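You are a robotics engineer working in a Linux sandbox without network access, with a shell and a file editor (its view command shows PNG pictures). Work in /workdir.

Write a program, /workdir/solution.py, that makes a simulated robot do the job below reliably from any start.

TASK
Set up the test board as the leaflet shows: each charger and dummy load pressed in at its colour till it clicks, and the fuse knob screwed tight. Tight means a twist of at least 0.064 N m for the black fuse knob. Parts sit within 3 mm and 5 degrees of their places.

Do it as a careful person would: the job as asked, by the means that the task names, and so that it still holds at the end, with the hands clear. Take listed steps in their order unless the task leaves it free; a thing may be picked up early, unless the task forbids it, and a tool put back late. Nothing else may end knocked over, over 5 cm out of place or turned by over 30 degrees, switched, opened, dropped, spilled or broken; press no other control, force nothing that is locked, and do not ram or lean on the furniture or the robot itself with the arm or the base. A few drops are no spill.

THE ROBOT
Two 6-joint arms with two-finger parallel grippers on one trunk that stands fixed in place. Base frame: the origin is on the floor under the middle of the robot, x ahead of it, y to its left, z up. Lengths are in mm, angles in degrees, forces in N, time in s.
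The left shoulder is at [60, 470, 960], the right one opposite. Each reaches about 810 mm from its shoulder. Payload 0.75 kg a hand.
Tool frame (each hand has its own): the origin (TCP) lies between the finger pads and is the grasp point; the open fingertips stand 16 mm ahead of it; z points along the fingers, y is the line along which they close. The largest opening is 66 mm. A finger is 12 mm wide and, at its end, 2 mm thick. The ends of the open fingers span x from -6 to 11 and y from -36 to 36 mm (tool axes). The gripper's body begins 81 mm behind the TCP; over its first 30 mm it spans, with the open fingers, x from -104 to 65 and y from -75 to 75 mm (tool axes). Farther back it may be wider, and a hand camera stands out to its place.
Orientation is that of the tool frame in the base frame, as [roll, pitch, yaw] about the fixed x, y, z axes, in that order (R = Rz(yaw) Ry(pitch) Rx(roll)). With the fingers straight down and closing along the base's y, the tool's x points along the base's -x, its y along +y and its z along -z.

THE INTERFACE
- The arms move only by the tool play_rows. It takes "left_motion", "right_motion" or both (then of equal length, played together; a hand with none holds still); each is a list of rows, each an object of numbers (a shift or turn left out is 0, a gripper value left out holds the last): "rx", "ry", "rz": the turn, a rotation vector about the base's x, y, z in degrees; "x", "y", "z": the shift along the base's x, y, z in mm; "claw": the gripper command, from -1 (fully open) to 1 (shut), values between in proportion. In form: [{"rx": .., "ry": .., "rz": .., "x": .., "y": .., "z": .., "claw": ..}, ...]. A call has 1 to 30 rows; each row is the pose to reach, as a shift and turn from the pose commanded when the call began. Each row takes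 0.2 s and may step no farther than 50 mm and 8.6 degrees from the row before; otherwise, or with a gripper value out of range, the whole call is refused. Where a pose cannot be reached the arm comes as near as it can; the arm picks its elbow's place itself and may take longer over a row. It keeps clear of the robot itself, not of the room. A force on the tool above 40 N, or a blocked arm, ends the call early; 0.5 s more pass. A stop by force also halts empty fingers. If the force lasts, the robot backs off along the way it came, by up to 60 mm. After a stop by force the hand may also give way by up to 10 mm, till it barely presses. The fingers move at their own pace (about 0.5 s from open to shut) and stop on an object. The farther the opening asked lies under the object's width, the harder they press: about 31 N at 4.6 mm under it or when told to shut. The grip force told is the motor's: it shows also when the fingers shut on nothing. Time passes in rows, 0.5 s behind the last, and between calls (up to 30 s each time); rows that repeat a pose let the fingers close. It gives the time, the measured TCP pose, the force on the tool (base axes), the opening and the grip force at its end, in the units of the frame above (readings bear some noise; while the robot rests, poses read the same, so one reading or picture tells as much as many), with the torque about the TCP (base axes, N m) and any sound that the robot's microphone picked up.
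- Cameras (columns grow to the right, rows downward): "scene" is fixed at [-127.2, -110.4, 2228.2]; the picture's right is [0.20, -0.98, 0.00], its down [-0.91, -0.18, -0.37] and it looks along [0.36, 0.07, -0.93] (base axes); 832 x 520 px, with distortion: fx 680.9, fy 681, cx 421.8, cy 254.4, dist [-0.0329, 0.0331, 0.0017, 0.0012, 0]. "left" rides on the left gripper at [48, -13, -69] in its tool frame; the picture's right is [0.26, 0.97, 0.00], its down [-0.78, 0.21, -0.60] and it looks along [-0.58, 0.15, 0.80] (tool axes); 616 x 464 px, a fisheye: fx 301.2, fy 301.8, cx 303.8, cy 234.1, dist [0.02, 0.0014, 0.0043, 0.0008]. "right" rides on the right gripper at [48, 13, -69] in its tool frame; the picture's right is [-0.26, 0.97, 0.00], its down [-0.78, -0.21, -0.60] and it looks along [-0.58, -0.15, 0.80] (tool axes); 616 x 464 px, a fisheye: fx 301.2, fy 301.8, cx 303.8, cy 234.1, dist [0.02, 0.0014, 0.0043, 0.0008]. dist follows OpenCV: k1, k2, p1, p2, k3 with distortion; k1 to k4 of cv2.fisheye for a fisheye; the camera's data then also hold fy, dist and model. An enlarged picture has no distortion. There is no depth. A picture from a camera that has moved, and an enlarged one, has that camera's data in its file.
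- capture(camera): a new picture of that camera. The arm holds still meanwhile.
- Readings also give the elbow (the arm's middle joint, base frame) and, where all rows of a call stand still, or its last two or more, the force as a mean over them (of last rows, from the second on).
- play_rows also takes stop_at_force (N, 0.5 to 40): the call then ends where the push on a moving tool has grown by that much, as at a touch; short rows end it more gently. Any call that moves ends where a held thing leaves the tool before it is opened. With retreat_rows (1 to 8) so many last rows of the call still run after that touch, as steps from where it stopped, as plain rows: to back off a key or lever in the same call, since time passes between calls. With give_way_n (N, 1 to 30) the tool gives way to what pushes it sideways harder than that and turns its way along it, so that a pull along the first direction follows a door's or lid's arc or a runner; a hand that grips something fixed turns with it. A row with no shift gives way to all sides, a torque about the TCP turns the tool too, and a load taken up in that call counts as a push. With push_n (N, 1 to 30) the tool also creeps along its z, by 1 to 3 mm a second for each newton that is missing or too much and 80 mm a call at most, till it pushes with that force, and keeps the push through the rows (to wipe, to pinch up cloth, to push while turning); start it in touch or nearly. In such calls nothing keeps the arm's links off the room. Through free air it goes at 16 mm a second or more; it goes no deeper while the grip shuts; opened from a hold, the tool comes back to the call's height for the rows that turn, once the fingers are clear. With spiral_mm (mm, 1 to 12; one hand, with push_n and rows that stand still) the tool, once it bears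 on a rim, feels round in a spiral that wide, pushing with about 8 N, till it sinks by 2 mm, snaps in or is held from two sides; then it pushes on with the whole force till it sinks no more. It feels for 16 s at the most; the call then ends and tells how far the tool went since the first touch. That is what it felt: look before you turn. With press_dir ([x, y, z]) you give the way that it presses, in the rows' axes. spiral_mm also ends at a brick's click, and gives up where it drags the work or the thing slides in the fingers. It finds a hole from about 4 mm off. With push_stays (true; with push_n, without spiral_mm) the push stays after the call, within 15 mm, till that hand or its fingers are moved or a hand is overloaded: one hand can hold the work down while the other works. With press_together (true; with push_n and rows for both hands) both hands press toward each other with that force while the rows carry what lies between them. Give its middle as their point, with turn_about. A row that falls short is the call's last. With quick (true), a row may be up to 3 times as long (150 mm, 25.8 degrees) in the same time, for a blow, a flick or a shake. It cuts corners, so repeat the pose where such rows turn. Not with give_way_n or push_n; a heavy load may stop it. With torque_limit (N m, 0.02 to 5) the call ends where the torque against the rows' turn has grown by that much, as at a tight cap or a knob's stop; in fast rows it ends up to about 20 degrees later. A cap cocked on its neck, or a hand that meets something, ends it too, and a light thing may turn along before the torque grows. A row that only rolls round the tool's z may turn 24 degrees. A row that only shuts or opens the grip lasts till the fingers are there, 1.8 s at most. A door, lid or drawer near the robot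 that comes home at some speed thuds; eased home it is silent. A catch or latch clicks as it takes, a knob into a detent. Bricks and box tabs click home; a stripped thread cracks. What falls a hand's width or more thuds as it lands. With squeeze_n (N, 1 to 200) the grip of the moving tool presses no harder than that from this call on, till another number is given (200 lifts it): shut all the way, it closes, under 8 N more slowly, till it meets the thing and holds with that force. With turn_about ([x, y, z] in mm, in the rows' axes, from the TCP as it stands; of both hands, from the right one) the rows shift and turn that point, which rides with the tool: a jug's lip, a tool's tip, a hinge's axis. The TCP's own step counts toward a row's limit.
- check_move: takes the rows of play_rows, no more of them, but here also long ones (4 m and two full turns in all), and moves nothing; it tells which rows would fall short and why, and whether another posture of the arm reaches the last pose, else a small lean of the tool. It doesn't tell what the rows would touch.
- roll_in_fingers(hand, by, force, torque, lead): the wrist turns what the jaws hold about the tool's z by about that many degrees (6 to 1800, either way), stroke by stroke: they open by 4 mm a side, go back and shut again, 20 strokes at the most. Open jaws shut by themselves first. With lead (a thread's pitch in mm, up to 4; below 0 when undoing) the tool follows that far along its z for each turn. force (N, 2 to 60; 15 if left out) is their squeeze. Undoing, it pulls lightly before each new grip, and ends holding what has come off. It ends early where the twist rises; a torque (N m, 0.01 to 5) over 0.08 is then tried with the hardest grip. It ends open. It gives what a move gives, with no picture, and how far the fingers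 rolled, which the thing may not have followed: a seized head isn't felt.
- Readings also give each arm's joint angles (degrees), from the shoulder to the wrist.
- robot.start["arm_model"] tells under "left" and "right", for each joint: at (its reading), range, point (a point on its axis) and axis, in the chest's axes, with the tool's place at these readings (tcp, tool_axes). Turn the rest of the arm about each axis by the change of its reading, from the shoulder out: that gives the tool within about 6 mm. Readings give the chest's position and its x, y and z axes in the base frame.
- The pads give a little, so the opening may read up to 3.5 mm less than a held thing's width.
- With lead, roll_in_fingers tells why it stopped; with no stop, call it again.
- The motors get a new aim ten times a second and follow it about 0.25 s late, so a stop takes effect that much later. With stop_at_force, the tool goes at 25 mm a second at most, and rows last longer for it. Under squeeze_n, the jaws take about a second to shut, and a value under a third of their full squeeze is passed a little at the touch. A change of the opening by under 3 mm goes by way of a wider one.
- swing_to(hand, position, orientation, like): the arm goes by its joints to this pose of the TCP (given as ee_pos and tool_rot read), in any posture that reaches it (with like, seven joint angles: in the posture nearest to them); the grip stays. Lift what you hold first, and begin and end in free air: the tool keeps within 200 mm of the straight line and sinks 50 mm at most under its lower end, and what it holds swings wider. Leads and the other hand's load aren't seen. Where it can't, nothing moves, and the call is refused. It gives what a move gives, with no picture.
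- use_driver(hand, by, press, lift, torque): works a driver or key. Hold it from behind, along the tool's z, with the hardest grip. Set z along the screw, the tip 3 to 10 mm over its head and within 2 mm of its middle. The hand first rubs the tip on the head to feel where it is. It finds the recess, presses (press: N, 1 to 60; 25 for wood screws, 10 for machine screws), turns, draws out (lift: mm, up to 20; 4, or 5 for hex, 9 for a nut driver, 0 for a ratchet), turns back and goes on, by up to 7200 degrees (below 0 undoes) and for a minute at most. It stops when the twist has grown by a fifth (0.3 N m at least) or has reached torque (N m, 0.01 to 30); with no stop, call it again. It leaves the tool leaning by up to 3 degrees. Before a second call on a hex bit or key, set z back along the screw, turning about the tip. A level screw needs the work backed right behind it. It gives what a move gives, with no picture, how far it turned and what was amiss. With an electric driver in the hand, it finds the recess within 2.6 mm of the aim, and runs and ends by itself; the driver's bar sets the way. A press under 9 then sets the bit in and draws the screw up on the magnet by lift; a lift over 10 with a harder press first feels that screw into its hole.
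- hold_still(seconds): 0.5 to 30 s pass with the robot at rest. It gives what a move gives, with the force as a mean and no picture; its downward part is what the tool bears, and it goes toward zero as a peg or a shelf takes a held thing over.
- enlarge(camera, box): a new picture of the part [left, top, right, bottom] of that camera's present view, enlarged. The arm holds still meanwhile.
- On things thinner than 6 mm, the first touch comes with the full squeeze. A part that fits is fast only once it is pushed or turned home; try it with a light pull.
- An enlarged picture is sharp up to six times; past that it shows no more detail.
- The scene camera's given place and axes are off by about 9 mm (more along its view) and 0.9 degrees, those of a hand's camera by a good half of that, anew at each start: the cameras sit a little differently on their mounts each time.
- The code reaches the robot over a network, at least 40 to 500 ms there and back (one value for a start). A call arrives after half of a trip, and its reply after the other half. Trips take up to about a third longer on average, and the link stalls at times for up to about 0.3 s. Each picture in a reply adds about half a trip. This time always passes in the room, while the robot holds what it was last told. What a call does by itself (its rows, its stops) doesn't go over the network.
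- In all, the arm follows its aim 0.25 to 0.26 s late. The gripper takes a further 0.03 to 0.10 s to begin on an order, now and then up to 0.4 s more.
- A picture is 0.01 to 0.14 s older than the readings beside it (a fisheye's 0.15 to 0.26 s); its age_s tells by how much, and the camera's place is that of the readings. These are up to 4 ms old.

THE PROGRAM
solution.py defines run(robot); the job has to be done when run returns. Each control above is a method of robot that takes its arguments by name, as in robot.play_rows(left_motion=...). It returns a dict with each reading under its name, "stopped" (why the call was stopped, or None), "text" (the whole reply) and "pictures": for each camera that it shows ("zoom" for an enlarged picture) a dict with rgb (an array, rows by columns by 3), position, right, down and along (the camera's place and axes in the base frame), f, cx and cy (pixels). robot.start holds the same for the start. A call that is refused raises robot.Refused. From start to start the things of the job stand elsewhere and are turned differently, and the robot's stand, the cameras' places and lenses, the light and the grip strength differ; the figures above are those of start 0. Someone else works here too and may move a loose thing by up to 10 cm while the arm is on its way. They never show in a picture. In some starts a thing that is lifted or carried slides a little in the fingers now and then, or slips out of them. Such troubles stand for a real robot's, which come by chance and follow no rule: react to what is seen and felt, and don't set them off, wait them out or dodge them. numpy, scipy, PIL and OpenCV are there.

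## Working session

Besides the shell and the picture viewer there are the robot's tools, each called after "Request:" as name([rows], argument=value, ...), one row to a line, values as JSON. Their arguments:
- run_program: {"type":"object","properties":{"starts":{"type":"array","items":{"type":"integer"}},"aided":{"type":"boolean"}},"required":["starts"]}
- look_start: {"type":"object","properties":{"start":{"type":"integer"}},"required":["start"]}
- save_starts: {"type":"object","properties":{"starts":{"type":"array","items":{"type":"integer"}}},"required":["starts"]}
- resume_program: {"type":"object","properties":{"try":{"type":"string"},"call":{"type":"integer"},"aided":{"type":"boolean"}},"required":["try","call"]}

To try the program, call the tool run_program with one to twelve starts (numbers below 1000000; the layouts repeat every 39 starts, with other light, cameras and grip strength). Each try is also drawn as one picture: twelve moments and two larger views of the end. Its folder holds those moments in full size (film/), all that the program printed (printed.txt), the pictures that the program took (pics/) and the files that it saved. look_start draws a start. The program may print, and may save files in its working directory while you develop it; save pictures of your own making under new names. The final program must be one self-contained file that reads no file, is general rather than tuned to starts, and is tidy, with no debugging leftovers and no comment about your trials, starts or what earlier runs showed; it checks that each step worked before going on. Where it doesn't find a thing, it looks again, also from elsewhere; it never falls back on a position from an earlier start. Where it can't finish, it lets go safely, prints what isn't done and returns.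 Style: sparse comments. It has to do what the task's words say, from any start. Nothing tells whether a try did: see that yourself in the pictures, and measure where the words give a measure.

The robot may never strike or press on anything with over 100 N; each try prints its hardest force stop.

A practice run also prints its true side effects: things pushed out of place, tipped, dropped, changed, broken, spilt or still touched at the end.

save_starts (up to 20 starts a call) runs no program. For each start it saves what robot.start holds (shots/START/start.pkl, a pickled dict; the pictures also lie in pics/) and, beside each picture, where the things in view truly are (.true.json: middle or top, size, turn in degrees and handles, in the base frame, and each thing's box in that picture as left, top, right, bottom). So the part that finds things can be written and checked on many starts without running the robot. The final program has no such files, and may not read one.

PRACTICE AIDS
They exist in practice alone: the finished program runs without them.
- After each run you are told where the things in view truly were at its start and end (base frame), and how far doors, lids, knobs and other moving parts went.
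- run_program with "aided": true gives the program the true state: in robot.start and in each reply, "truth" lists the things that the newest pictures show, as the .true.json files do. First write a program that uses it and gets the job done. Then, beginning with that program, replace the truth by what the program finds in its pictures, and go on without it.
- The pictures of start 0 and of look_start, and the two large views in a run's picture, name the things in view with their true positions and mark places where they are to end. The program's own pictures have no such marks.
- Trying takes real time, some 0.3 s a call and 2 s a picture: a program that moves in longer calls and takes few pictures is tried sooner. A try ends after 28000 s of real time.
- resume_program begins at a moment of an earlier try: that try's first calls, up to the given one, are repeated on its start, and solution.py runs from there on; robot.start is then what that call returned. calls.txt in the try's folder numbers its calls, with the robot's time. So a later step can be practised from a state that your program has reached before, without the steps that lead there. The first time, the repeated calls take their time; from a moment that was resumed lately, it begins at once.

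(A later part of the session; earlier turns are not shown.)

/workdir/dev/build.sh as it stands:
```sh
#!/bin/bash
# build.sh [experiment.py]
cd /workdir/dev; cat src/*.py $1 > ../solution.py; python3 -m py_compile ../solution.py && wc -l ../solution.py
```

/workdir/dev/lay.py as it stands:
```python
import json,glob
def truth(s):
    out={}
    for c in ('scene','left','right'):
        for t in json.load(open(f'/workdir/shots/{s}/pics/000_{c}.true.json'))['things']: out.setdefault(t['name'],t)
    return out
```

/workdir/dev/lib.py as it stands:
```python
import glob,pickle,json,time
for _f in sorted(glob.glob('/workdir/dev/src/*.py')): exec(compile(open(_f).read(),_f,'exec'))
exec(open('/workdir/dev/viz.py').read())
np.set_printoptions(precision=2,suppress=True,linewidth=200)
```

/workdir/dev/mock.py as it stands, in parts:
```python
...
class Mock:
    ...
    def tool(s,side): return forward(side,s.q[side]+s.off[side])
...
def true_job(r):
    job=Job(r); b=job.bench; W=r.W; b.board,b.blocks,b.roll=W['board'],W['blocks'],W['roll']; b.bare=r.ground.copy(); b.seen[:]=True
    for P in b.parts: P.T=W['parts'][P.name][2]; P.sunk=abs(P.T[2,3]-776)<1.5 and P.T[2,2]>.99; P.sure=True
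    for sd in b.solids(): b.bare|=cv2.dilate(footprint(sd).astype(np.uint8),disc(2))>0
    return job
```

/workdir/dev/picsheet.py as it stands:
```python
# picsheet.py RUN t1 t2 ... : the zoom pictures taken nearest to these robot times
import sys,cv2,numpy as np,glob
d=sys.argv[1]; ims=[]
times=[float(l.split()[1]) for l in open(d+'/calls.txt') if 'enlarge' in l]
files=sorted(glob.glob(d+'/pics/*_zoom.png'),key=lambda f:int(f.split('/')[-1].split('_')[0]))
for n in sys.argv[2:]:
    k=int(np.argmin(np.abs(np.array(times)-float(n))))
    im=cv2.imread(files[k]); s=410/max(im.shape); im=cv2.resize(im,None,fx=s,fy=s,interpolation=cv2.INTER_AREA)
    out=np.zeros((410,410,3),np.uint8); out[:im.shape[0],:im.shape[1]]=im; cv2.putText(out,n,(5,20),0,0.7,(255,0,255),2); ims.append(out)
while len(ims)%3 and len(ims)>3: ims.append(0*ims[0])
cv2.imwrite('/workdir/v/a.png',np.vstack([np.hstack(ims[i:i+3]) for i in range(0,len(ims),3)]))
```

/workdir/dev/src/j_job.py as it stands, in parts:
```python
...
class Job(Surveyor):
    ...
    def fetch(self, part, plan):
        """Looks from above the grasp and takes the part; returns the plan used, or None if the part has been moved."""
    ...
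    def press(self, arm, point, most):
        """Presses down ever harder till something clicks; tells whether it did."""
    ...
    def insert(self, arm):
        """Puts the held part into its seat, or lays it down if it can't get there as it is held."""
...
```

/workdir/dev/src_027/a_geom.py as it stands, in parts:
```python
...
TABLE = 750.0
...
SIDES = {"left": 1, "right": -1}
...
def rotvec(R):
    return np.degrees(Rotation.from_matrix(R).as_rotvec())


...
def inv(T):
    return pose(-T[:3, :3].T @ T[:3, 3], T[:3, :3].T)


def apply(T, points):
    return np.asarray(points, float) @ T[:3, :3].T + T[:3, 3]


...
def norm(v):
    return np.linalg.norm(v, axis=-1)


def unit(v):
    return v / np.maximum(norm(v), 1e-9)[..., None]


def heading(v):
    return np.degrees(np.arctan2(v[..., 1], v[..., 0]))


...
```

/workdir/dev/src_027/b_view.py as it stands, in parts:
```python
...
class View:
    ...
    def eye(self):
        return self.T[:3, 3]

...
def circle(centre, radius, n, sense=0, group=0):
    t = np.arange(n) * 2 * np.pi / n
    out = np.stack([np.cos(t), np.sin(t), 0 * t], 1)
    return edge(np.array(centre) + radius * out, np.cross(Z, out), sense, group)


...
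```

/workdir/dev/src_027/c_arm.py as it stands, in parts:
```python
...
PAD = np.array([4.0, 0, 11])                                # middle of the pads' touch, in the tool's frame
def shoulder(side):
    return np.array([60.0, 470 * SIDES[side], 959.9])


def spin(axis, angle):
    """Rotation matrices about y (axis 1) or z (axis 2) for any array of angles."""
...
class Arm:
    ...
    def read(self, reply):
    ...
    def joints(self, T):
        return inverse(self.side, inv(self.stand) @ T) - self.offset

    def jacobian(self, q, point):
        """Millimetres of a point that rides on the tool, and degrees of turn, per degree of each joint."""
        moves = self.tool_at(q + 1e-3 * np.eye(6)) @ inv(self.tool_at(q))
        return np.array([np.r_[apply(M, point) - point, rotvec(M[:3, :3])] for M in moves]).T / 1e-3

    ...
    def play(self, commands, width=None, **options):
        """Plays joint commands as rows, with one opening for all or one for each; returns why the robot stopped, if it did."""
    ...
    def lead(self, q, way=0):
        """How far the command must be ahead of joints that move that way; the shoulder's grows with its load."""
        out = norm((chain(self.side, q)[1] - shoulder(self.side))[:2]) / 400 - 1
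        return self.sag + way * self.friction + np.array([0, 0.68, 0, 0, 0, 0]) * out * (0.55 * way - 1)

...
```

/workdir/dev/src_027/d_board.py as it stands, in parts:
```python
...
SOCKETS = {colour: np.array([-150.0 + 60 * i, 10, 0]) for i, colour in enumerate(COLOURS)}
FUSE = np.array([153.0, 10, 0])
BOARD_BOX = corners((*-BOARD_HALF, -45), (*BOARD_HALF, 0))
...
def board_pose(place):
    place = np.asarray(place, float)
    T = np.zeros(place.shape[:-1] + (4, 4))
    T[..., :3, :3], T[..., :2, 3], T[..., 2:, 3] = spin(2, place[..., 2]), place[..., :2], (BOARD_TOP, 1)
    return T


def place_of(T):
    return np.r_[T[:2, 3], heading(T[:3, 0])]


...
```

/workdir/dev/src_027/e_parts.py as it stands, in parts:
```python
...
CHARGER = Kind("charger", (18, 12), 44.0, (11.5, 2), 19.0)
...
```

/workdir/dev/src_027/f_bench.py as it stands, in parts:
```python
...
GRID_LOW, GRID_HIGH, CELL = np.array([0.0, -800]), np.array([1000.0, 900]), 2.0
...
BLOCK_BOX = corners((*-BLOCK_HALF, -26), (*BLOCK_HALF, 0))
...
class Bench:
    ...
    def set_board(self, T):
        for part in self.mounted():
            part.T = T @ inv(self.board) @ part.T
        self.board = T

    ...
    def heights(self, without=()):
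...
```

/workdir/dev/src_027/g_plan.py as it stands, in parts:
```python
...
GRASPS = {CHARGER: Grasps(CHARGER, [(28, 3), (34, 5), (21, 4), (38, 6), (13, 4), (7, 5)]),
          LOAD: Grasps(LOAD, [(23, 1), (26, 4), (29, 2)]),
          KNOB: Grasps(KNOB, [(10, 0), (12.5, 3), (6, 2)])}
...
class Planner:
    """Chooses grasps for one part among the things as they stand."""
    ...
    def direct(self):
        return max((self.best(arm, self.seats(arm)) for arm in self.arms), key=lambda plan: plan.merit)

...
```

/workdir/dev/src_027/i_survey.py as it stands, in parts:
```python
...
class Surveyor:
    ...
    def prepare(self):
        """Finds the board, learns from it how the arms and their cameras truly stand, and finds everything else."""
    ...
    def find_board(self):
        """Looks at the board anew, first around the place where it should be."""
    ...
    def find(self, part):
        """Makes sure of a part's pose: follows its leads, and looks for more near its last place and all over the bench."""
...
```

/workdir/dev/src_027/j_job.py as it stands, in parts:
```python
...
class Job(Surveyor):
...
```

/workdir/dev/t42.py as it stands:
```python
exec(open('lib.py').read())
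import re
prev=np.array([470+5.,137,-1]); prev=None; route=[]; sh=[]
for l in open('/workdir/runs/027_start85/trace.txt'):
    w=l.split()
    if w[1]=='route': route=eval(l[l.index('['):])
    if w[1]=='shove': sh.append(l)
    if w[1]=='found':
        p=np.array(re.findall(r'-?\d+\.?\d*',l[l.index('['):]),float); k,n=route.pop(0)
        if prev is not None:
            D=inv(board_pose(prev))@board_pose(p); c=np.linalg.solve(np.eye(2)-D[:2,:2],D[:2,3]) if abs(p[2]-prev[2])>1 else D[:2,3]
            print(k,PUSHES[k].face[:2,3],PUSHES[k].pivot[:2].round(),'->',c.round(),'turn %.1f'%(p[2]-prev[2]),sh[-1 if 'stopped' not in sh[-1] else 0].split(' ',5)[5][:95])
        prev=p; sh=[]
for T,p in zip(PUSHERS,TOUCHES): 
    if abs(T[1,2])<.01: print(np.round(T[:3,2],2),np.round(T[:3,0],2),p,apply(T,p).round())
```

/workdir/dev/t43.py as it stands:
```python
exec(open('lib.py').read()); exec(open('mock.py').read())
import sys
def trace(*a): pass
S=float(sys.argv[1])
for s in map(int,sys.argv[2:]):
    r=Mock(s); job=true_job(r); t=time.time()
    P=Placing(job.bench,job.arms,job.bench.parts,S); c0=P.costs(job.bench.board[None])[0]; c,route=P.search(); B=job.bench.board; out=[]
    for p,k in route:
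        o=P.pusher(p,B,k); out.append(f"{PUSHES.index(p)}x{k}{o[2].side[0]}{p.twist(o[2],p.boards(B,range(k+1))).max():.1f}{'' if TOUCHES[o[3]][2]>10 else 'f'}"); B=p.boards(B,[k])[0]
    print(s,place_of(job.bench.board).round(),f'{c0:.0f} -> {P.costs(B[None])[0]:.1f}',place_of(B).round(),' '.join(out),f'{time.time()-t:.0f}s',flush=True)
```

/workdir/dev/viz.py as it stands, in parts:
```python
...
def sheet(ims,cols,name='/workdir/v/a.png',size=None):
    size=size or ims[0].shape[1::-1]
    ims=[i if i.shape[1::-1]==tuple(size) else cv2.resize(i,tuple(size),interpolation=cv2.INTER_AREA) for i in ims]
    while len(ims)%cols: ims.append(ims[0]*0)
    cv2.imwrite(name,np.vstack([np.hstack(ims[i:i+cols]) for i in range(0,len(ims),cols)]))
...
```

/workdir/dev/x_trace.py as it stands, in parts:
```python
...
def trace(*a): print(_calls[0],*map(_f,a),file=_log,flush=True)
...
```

```bash
cd /workdir/dev; export OMP_NUM_THREADS=1; python3 t42.py 2>&1 | head -40; (python3 t43.py 13 1 4 6 7 14 15 16 18 > /tmp/a.txt &  python3 t43.py 13 20 21 23 26 32 33 5 8 > /tmp/b.txt; wait); sort -n /tmp/a.txt /tmp/b.txt; cat viz.py | head -60
```

```text
7 [95. 55.] [-188    0] -> [-178.   12.] turn -4.4 [-6.2 16.2 4. ] [-6.41 -0.4 -1.39 -0.91 0.47 0.08] [-25.53 -7.19 -37.79] None

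7 [95. 55.] [-188    0] -> [-179.    2.] turn -4.0 [-5.7 15.9 3.8] [-6.93 0.72 -0.45 -1.21 0.37 0.04] [-29.3 -8.31 -38.26] None

7 [95. 55.] [-188    0] -> [-175.   15.] turn -3.8 [-1.1 15. 1.9] [-7.28 0.94 -0.87 -1.01 0.74 -0.21] [-29.88 -7.35 -36.94] None

7 [95. 55.] [-188    0] -> [-168.    6.] turn -4.3 [-5.9 17.7 3.2] [-7.17 0.78 -0.51 -1.23 0.48 0.04] [-29.7 -7.82 -36.03] None

7 [95. 55.] [-188    0] -> [-175.   34.] turn -3.8 [ 2. 14.3 3.1] [-7.14 0.83 -0.56 -0.99 0.91 -0.01] [-30.82 -7.08 -34.92] None

7 [95. 55.] [-188    0] -> [-185.  -24.] turn -4.2 [-5.3 17.9 4.8] [-6.95 1.06 -0.66 -1.39 0.9 0.03] [-31.51 -10.05 -35.6 ] None

7 [95. 55.] [-188    0] -> [-170.   14.] turn -4.4 [9.3 8.3 2.4] [-7.01 1.07 -0.31 -1.02 1.15 -0.14] [-31.68 -10.1 -34.77] None

7 [95. 55.] [-188    0] -> [-172.    5.] turn -5.5 [6.3 9.6 3.3] [-6.77 0.95 -0.44 0.97 2.17 -0.76] [-29.17 -9.22 -31.71] None

7 [95. 55.] [-188    0] -> [-171.    0.] turn -5.8 [ 8.9 10.3 2.2] [-6.88 0.73 -0.02 -0.28 2.03 -0.04] [-27.88 -11.18 -35.01] None

2 [-165.   55.] [175   0] -> [169. -14.] turn 7.8 [18.9 7.1 7.8] [-4.6 3.01 1.13 -2.66 -1.16 -0.09] [-3.38 -4.15 2.26] None

7 [95. 55.] [-188    0] -> [-169.   25.] turn -3.0 [ 5.5 10.9 1.3] [-7.09 0.78 0.13 -2.05 0.47 0.32] [-30.03 -10.96 -37.72] None

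8 [-189.8    0. ] [     0. 100000.] -> [24.  0.] turn -0.5 [-16.6 17.5 3.4] [-0.79 1.42 -1.6 -4.96 -1.57 3.01] [ 2.81 8.02 -19.45] None

4 [165. -55.] [-175    0] -> [-171.    8.] turn 8.6 [-15. -16.9 4.2] [-0.18 -1.13 -1.84 -1.09 -1.35 0.29] [ 3.1 14.77 -15.01] None

7 [95. 55.] [-188    0] -> [-166.   15.] turn -4.8 [ 2.8 14.4 4.5] [-6.79 1.18 -0.99 -0.33 1.59 0.6 ] [-29.22 -13.71 -40.07] None

4 [165. -55.] [-175    0] -> [-170.    5.] turn 8.7 [-15.7 -18.1 3.3] [ 0.19 -1.27 -2.23 0.25 -0.78 -1.09] [ 3.56 15.69 -14.29] None

4 [165. -55.] [-175    0] -> [-171.    8.] turn 9.4 [-15.6 -19.8 1.9] [ 1.31 -1.35 -1.67 0.29 -1.37 -0.35] [ 6.97 11.65 -11.12] None

7 [95. 55.] [-188    0] -> [-178.   10.] turn -1.4 [ 2.3 15.1 2.4] [-7.32 1.45 -1.06 -2.08 0.52 0.11] [-34.98 -10.23 -38.11] None

1 [-95. -55.] [188   0] -> [167.  -2.] turn -8.7 [ -3.5 -16.2 -4.6] [ 3.05 1.4 -0.16 1.02 0.07 -0.29] [ 0.63 13.21 -34.48] None

7 [95. 55.] [-188    0] -> [-174.    7.] turn -5.3 [-3.3 14.9 5.2] [-7.08 0.92 -0.63 0.53 1.56 -0.2 ] [-27.14 -13.37 -37.95] None

3 [-95.  55.] [188   0] -> [179.  27.] turn 7.2 [ 6. 18.3 5.8] [-5.63 2.11 -0.55 -2.96 -2.3 -0.84] [-2.61 10.99 16.21] None

1 [552.  -7. -12.] 302 -> 291.1 [548. -59.   4.] 3x2l8.3 3s
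4 [618.  36.  16.] 404 -> 387.5 [637.  -3.  32.] 2x1l3.7 1x3r10.6 2x4l5.6 2s
5 [ 511.   68. -173.] 98 -> 15.9 [497.  67. 155.] 6x2r5.0 1x2l11.4 6s
6 [ 534.  -16. -160.] 105 -> 14.4 [521.  69. 144.] 4x1r6.7f 7x5r9.2 1x1l11.4 4x5l5.9 7x5r8.2 1x1l11.8 6x1l6.4f 8s
7 [470. 137.  -1.] 119 -> 4.0 [321.  26. -89.] 0x3l4.8f 7x3l10.3f 7x5l10.1f 8x3l6.1f 6s
8 [414.  79. -28.] 110 -> 9.2 [290.  83. -92.] 1x1l7.2f 2x2l5.1f 5x2r7.0 0x2l4.1 6x4l9.6 1x2l6.9 7x2l9.7 3x1l5.9f 6x2r5.7f 6s
14 [566.  -2.  68.] 109 -> 6.4 [406. -11.  52.] 0x5r7.4f 7x1l6.1 0x2r6.0f 7x3l10.8 2x5l5.4 5x4r11.5 8s
15 [547.  21.  25.] 179 -> 179.3 [547.  21.  25.]  4s
16 [ 522.   20. -176.] 168 -> 16.3 [513.  89. 144.] 6x2r4.8 1x1l11.5 6x1l6.4f 5x3l8.7f 3x1r9.9 6x4r4.6 1x1l11.8 5s
18 [518. -14.  32.] 146 -> 5.3 [388.  -7.  56.] 0x5r6.7 7x1l10.6f 7x2l11.6 3x5l8.3 5x3r10.9f 2x1l3.1 5x2r11.4 9s
20 [512.   1.  12.] 206 -> 13.9 [389. -13.  60.] 0x4r5.4 7x1l11.6 7x1l11.9 2x2l6.3f 2x5l5.5 5x5r11.3 10s
21 [568.  98. 164.] 279 -> 279.1 [568.  98. 164.]  1s
23 [521.  22.  28.] 145 -> 145.5 [521.  22.  28.]  8s
26 [595.  68.  50.] 150 -> 150.5 [595.  68.  50.]  10s
32 [434.  -1.  37.] 112 -> 13.8 [392.  -2.  37.] 7x2l4.9 0x3r5.2 7x2l10.6 2x3l5.1 5x4r11.0f 6s
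33 [ 519.    2. -174.] 146 -> 72.8 [ 516.  -71. -158.] 4x1l3.5 7x3r8.0 4x4l5.2 7x5r8.6 4x2l5.7f 4x4l4.5 7x5r9.1 1x1l11.3 4x5l5.7 5s
import cv2, numpy as np
def draw(view, model, T, gain=1.5, im=None, col=(0,255,255)):
    if im is None: im=cv2.convertScaleAbs(view.rgb[...,::-1],alpha=gain)
    e=model(apply(inv(T),view.eye))
    for u in view.project(apply(T,e[:,:3])):
        if view.inside(u): cv2.circle(im,tuple(np.round(u*8).astype(int)),8,col if view.free(u) else (255,0,255),-1,cv2.LINE_AA,3)
    return im
def sheet(ims,cols,name='/workdir/v/a.png',size=None):
    size=size or ims[0].shape[1::-1]
    ims=[i if i.shape[1::-1]==tuple(size) else cv2.resize(i,tuple(size),interpolation=cv2.INTER_AREA) for i in ims]
    while len(ims)%cols: ims.append(ims[0]*0)
    cv2.imwrite(name,np.vstack([np.hstack(ims[i:i+cols]) for i in range(0,len(ims),cols)]))
LEG=dict(bench=(30,90,140),block=(150,170,200),grey=(110,80,60),white=(255,255,255),black=(200,0,200),red=(0,0,255),green=(0,255,0),blue=(255,0,0),yellow=(0,255,255))
def maskpic(v):
    im=np.zeros_like(v.rgb)
    for n,c in LEG.items(): im[v.material(n)]=c
    im[v.hidden>0]//=3
    return im
```

```bash
cd /workdir/dev; cat > top.py <<'E'
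def topview(bench,boards=(),label=''):
    h=bench.heights(['board']); im=np.where((h>TABLE+3)[...,None],(90,90,90),(200,220,235)).astype(np.uint8); im=cv2.resize(im,None,fx=1,fy=1)
    def px(p): return np.round(((np.asarray(p)[...,:2]-GRID_LOW)/CELL)[...,::-1]).astype(np.int32)
    for T in bench.blocks: cv2.fillConvexPoly(im,cv2.convexHull(px(apply(T,BLOCK_BOX))),(120,150,190))
    C=dict(red=(0,0,255),white=(255,255,255),blue=(255,0,0),yellow=(0,220,220),green=(0,160,0),black=(0,0,0))
    for P in bench.parts:
        if P.T is not None: cv2.fillConvexPoly(im,cv2.convexHull(px(apply(P.T,P.kind.hull))),C[P.colour])
    for k,B in enumerate([bench.board,*boards]):
        cv2.polylines(im,[cv2.convexHull(px(apply(B,BOARD_BOX)))],True,(0,0,0) if k==0 else (200,0,200),2 if k in(0,len(boards)) else 1); cv2.circle(im,tuple(map(int,px(apply(B,FUSE)))),7,(0,0,0) if k==0 else (200,0,200),2)
    for s in SIDES:
        for r in (300,380): cv2.circle(im,tuple(map(int,px(shoulder(s)))),r,(0,140,255) if r==300 else (0,200,0),1)
    im=np.ascontiguousarray(im[60:440,90:720][::-1,::-1]); cv2.putText(im,str(label),(5,25),0,.9,(255,0,255),2); return im
E
cat > t44.py <<'E'
exec(open('lib.py').read()); exec(open('mock.py').read()); exec(open('top.py').read())
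import sys
sheet([topview(true_job(Mock(int(s))).bench,label=s) for s in sys.argv[1:]],3)
E
python3 t44.py 1 4 15 21 23 26 33 6 7 14 16 20
```

```text
(no output)
```

View /workdir/v/a.png

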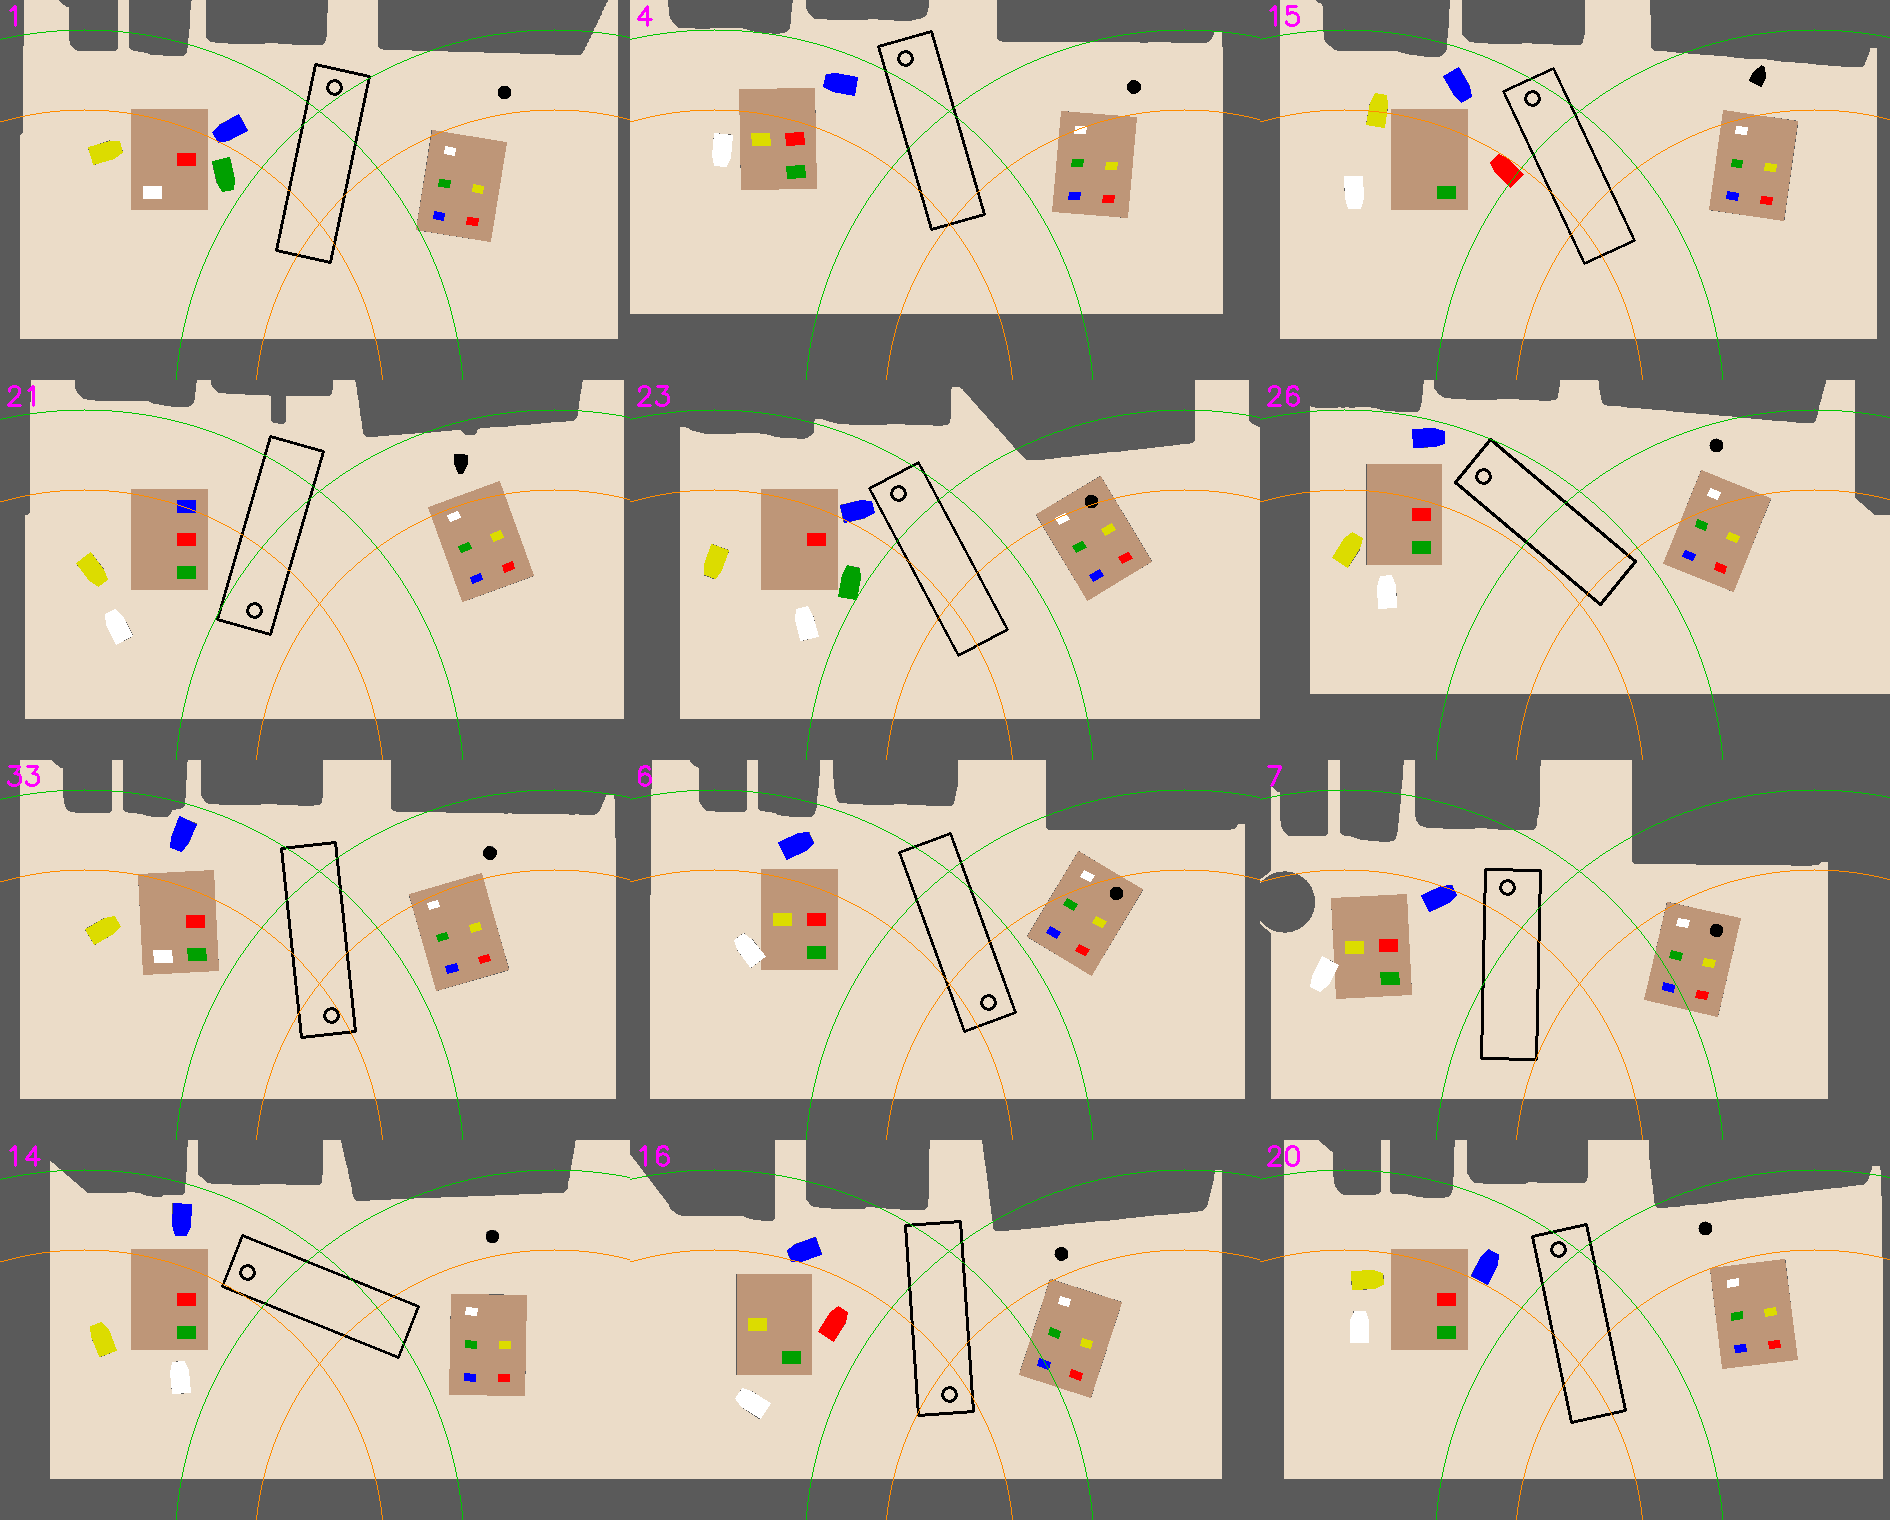

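```bash
cd /workdir/dev
cat > e30.py <<'E'
AXLE = 172.0
def tow(boards, handle, points):
    axle = -X * AXLE * np.sign(handle[0])
    yaw = heading(points - (boards @ np.r_[axle, 1])[..., :3]) - heading(handle - axle)
    return board_pose(np.concatenate([(points - spin(2, yaw) @ handle)[..., :2], yaw[..., None]], -1))

def towing_force(boards, handle, way):
    axis = boards[..., :3, 0]
    along = (way * axis).sum(-1, keepdims=True)
    return 4700 / (AXLE + abs(handle[0])) * (way - along * axis) + 12 * (along + np.tanh(3 * along)) * axis

def haul(self, arm, handle, route):
    bench = self.bench
    hold = inv(bench.board) @ arm.tool
    pad, bias, stride = apply(hold, PAD), np.zeros(3), 10
    for _ in range(len(route)//2+8):
        here = apply(bench.board, handle)
        k = norm(route - here).argmin()
        left = norm(route[-1] - here)
        if left < 6: break
        ahead = route[k + 1:][norm(route[k + 1:] - here) > stride]
        way = unit((ahead[0] if len(ahead) else route[-1]) - here)
        length = min(stride, left)
        boards = tow(bench.board, handle, here + np.linspace(0, length, int(length / 5) + 2)[:, None] * way)
        path, commands = arm.joints(boards @ hold), []
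        for q, board in zip(path, boards):
            strain = arm.strain(0.9*towing_force(board, handle, way) + bias - Z * 3, apply(board, pad), q)
            commands.append(q + strain + arm.lead(q, np.clip(10 * unit(path[-1] - path[0]) + strain / 2, -1, 1)))
        ramp = np.linspace(arm.command, commands[0], int(np.abs(commands[0] - arm.command).max() / 1.5) + 2)[1:]
        stopped = arm.play(list(ramp) + commands[1:] + commands[-1:])
        miss = apply(boards[-1], pad) - apply(arm.tool, PAD)
        bench.set_board(tow(bench.board, handle, here + way * length - miss * (1, 1, 0)))
        trace('haul', place_of(bench.board), 'miss', miss, 'bias', bias, 'f', arm.force, 'lag', arm.command - arm.q, 'tilt', rotvec(arm.tool[:3,:3] @ (bench.board @ hold)[:3,:3].T), arm.width, arm.sounds, stopped)
        if stopped: break
        give = arm.jacobian(arm.q, apply(arm.tool, PAD))[:2] @ np.array([arm.strain(axis, apply(arm.tool, PAD)) for axis in (X, Y)]).T
        bias[:2] = np.clip(bias[:2] + 0.7 * np.linalg.solve(give + 0.5*np.eye(2), miss[:2]), -10, 10)
        stride = 40 if miss @ way < 0.6 * length else 10
    arm.play(np.linspace(arm.command, arm.q + arm.lead(arm.q) + arm.strain(-Z * 3, apply(arm.tool, PAD)), 6)[1:])
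    trace('relaxed', apply(inv(bench.board) @ arm.tool, PAD) - pad, arm.sounds)

def run(robot):
    job = Job(robot); job.prepare(); b = job.bench
    for part in b.parts[:5]: job.find(part)
    red = b.parts[0]
    plan = Planner(b, job.arms, red).direct()
    plan = job.fetch(red, plan); arm = plan.arm
    trace('plan', arm.side, GRASPS[CHARGER].width[plan.grasp], GRASPS[CHARGER].lean[plan.grasp], place_of(b.board))
    rel = Job.release
    def release(self, arm, opening):
        arm.play([arm.q + arm.lead(arm.q) + arm.strain(-Z * 3, apply(arm.tool, PAD))] * 3)
        red.T = b.board @ red.seat
        h = apply(b.board, SOCKETS['red'])
        a = h + (-45, 110, 0); c = a + (0, 110, 0)
        haul(self, arm, SOCKETS['red'], np.vstack([np.linspace(h, a, 12), np.linspace(a, c, 12)[1:]]))
        self.press(arm, apply(arm.tool, PAD), 13)
        rel(self, arm, opening)
    Job.release = release
    job.insert(arm)
    trace('expected', place_of(b.board)); job.find_board(); trace('found', place_of(b.board))
E
./build.sh "x_trace.py e30.py"; python3 - <<'E'
exec(open('/workdir/dev/lib.py').read()); exec(open('/workdir/dev/mock.py').read()); exec(open('/workdir/dev/top.py').read())
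s=open('/workdir/dev/e30.py').read(); exec(s[:s.index('def haul')])
job=true_job(Mock(7)); b=job.bench; h=apply(b.board,SOCKETS['red']); a=h+(-45,110,0); c=a+(0,110,0); B=[b.board]
for p in np.vstack([np.linspace(h,a,12),np.linspace(a,c,12)[1:]]): B.append(tow(B[-1],SOCKETS['red'],p))
print(h,[place_of(x).round() for x in B[::4]]); sheet([topview(b,B[::4]+B[-1:],7)],1)
E
```

```text
2083 ../solution.py
[320.2  149.62 795.  ] [array([470., 137.,  -1.]), array([456., 154.,  -6.]), array([436., 178., -12.]), array([414., 203., -18.]), array([407., 228., -25.]), array([399., 254., -31.])]
```

View /workdir/v/a.png

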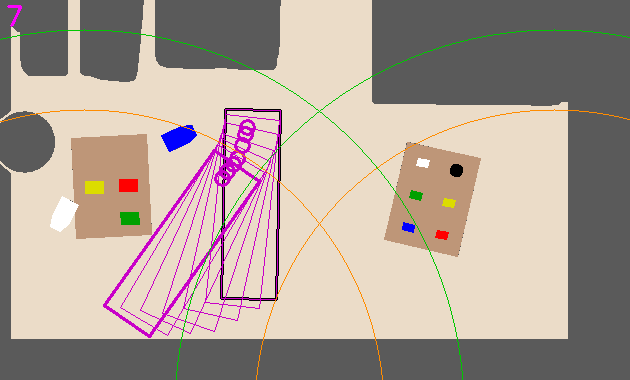

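```bash
cd /workdir/dev; sed -i 's/a = h + (-45, 110, 0); c = a + (0, 110, 0)/a = h + (-80, -80, 0); c = a + (-10, -120, 0)/; s/plan = Planner(b, job.arms, red).direct()/plan = Planner(b, job.arms[1:], red).direct()/' e30.py; python3 - <<'E'
exec(open('/workdir/dev/lib.py').read()); exec(open('/workdir/dev/mock.py').read()); exec(open('/workdir/dev/top.py').read())
s=open('/workdir/dev/e30.py').read(); exec(s[:s.index('def haul')])
for lay in (1,4,15,20,23,18,14,26,8,32):
    job=true_job(Mock(lay)); b=job.bench; p=Planner(b,job.arms,b.parts[0]).direct(); g=GRASPS[CHARGER]
    print(lay,apply(b.board,SOCKETS['red']).round(),p.merit,p.arm.side,g.width[p.grasp],g.lean[p.grasp])
E
```

```text
1 [407.  34. 795.] 11.2 left 36 0
4 [471.   4. 795.] 10.546938775510203 left 36 24
15 [407. -33. 795.] -inf left 36 0
20 [363. -20. 795.] 11.03673469387755 left 36 12
23 [384. -40. 795.] 10.883289217557229 left 36 12
18 [385. -85. 795.] 10.45252038731613 left 36 24
14 [ 501. -137.  795.] -inf left 36 0
26 [491. -40. 795.] 9.632050225022292 left 36 24
8 [286. 158. 795.] 8.090702947845804 left 36 55
32 [308. -83. 795.] -inf left 36 0
```

```bash
cd /workdir/dev; sed -i 's/a = h + (-80, -80, 0); c = a + (-10, -120, 0)/a = h + (-85, 70, 0); c = a + (-5, 120, 0)/; s/plan = Planner(b, job.arms\[1:\], red).direct()/plan = Planner(b, job.arms, red).direct()/' e30.py; ./build.sh "x_trace.py e30.py"
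```

```text
2083 ../solution.py
```

Request:
run_program(starts=[98])

```text
start 98: the program ran to its end; ended at 216 s after 76 calls; force stops 0; side effects: none; picture: runs/028_start98/film.png
truly, at the start (base frame, mm): test board middle [512.0, 1.0, 772.0], turned 12.0 degrees; red charger middle [560.0, 266.0, 788.0], turned -90.0 degrees; red dummy load middle [470.0, -390.0, 792.0], turned -83.0 degrees; white charger middle [505.0, 440.0, 762.0], turned -91.0 degrees; white dummy load middle [593.0, -307.0, 792.0], turned -83.0 degrees; blue charger middle [627.0, 186.0, 762.0], turned 62.0 degrees; blue dummy load middle [462.0, -322.0, 792.0], turned -83.0 degrees; yellow charger middle [599.0, 424.0, 762.0], turned 3.0 degrees; yellow dummy load middle [535.0, -382.0, 792.0], turned -83.0 degrees; green charger middle [494.0, 266.0, 788.0], turned -90.0 degrees; green dummy load middle [527.0, -315.0, 792.0], turned -83.0 degrees; black fuse knob middle [702.0, -252.0, 769.0], turned 114.0 degrees; charger block middle [560.0, 300.0, 763.0], turned -90.0 degrees; load block middle [531.0, -348.0, 763.0], turned -83.0 degrees
truly, at the end (base frame, mm): test board middle [409.0, 104.0, 772.0], turned -22.0 degrees; red charger middle [274.0, 170.0, 809.0], turned 158.0 degrees; red dummy load middle [470.0, -390.0, 792.0], turned -83.0 degrees; white dummy load middle [593.0, -307.0, 792.0], turned -83.0 degrees; blue charger middle [627.0, 186.0, 762.0], turned 62.0 degrees; blue dummy load middle [462.0, -322.0, 792.0], turned -83.0 degrees; yellow charger middle [599.0, 424.0, 762.0], turned 3.0 degrees; yellow dummy load middle [535.0, -382.0, 792.0], turned -83.0 degrees; green charger middle [494.0, 266.0, 788.0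], turned -90.0 degrees; green dummy load middle [527.0, -315.0, 792.0], turned -83.0 degrees; black fuse knob middle [702.0, -252.0, 769.0], turned 114.0 degrees; charger block middle [560.0, 300.0, 763.0], turned -90.0 degrees
truly, parts that move: free end of the full spare tape roll turns from -10 (shut) to 178 (open) degrees: 0 at the start, 0 to 0 on the way, 0 at the end; twelve volt two amp adapter box lid turns from 0 (shut) to 170 (open) degrees: -0 at the start, -0 to -0 on the way, -0 at the end; gashed adapter box lid turns from 0 (shut) to 170 (open) degrees: -0 at the start, -0 to -0 on the way, -0 at the end; flat adapter box lid turns from 0 (shut) to 170 (open) degrees: -0 at the start, -0 to -0 on the way, -0 at the end; long box lid turns from 0 (shut) to 170 (open) degrees: -0 at the start, -0 to -0 on the way, -0 at the end; small flat box lid turns from 0 (shut) to 170 (open) degrees: -0 at the start, -0 to -0 on the way, -0 at the end
```

```bash
cd /workdir; cut -c1-260 runs/028_start98/trace.txt
```

```text
147 refined red charger True (1.85 0.30)
159 gripped red charger 0.81 34.70 36 12 11.03 [-24.83 40.52 77.56 9. 51.59 -27.08]
161 plan left 36 12 [514.6 1.36 11.77]
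166 held red charger 0.90 121 [ 2.05 1.01 -0.78] [0.19 0.43 0.3 ]
166 seat 0.99 163 [ 0.06 0.02 -0.22] [0.06 0.01 0.05]
170 hover 1.01 [-0.81 0.77 4.34] [-57.48 44.49 61.55 -2.66 63.14 24.2 ]
172 in [-0.66 -0.93 -1.66]
173 down 8 [ 0.02 -0.35 -5.85] []
175 down 19.00 [ -0.43 -0.29 -13.75] []
177 SOUND ['heard: snap']
177 pressed 7 ['snap'] None
177 home True [ -0.07 -0.32 -18.43]
181 haul [505.19 5.78 9.86] miss [ 2.29 -3.02 0.25] bias [0. 0. 0.] f [ 25.6 -16.7 1.8] lag [-5.29 -0.68 1.26 -2.46 1.69 0.27] tilt [0.74 0.25 0.41] 35.00 [] None
184 haul [475.03 19.93 4.64] miss [-0.37 -2.98 -0.05] bias [ 0.88 -1.35 0. ] f [ 23.8 -13.5 1.1] lag [-5.21 -0.7 1.39 -2.36 1.84 -0.14] tilt [ 0.48 -0.07 0.09] 35.00 [] None
187 haul [442.43 34.2 0.18] miss [-0.01 -2.41 -0.54] bias [ 1.11 -2.34 0. ] f [ 24.5 -14.9 1.7] lag [-5.09 -0.61 1.38 -2.28 1.84 -0.09] tilt [ 0.34 -0.11 -0. ] 35.10 [] None
191 haul [425.77 56.26 -6.34] miss [ 2.07 -1.05 -0.61] bias [ 1.31 -3.17 0. ] f [ 15.7 -19. 0.2] lag [-1.23 -0.58 1.61 -0.5 1.69 -0.34] tilt [ 0.23 0.11 -0.64] 35.10 [] None
194 haul [422.46 79.12 -13.44] miss [-1.33 -0.94 -0.71] bias [ 1.87 -3.66 0. ] f [ 10.8 -20.3 -2.7] lag [ 0.74 -0.73 1.37 0.31 1.5 -0.34] tilt [-0.05 -0.24 -0.33] 34.90 [] None
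197 haul [412.88 103.85 -19.94] miss [ 0.91 -0.8 -0.66] bias [ 1.57 -3.92 0. ] f [ 10.1 -16.1 -0.9] lag [ 0.74 -0.44 1.48 0.1 1.98 0.07] tilt [ 0.09 -0.28 -0.52] 34.90 [] None
199 haul [412.41 108.11 -21.18] miss [-0.45 -1.08 -0.81] bias [ 1.85 -4.23 0. ] f [ 9.3 -17.4 -4.6] lag [ 1.21 -0.64 1.41 0.3 1.35 -0.01] tilt [ 0.18 -0.29 -0.49] 34.90 [] None
201 relaxed [ 0.2 -0.15 0.81] []
207 pressed 13 [] None
212 expected [412.41 108.11 -21.18]
215 found [412.22 103.6 -22.27]
```

```bash
cd /workdir; ls runs/028_start98/film runs/028_start98/pics | tail -30; grep -o "[a-z]* charger middle \[[^]]*\]" -r runs/02[47]*/printed.txt | head; python3 dev/picsheet.py runs/028_start98 166 215
```

```text
022_zoom.json
022_zoom.png
025_zoom.json
025_zoom.png
028_zoom.json
028_zoom.png
031_zoom.json
031_zoom.png
036_zoom.json
036_zoom.png
039_zoom.json
039_zoom.png
042_zoom.json
042_zoom.png
045_zoom.json
045_zoom.png
048_zoom.json
048_zoom.png
051_zoom.json
051_zoom.png
053_zoom.json
053_zoom.png
056_zoom.json
056_zoom.png
058_zoom.json
058_zoom.png
070_zoom.json
070_zoom.png
099_zoom.json
099_zoom.png
```

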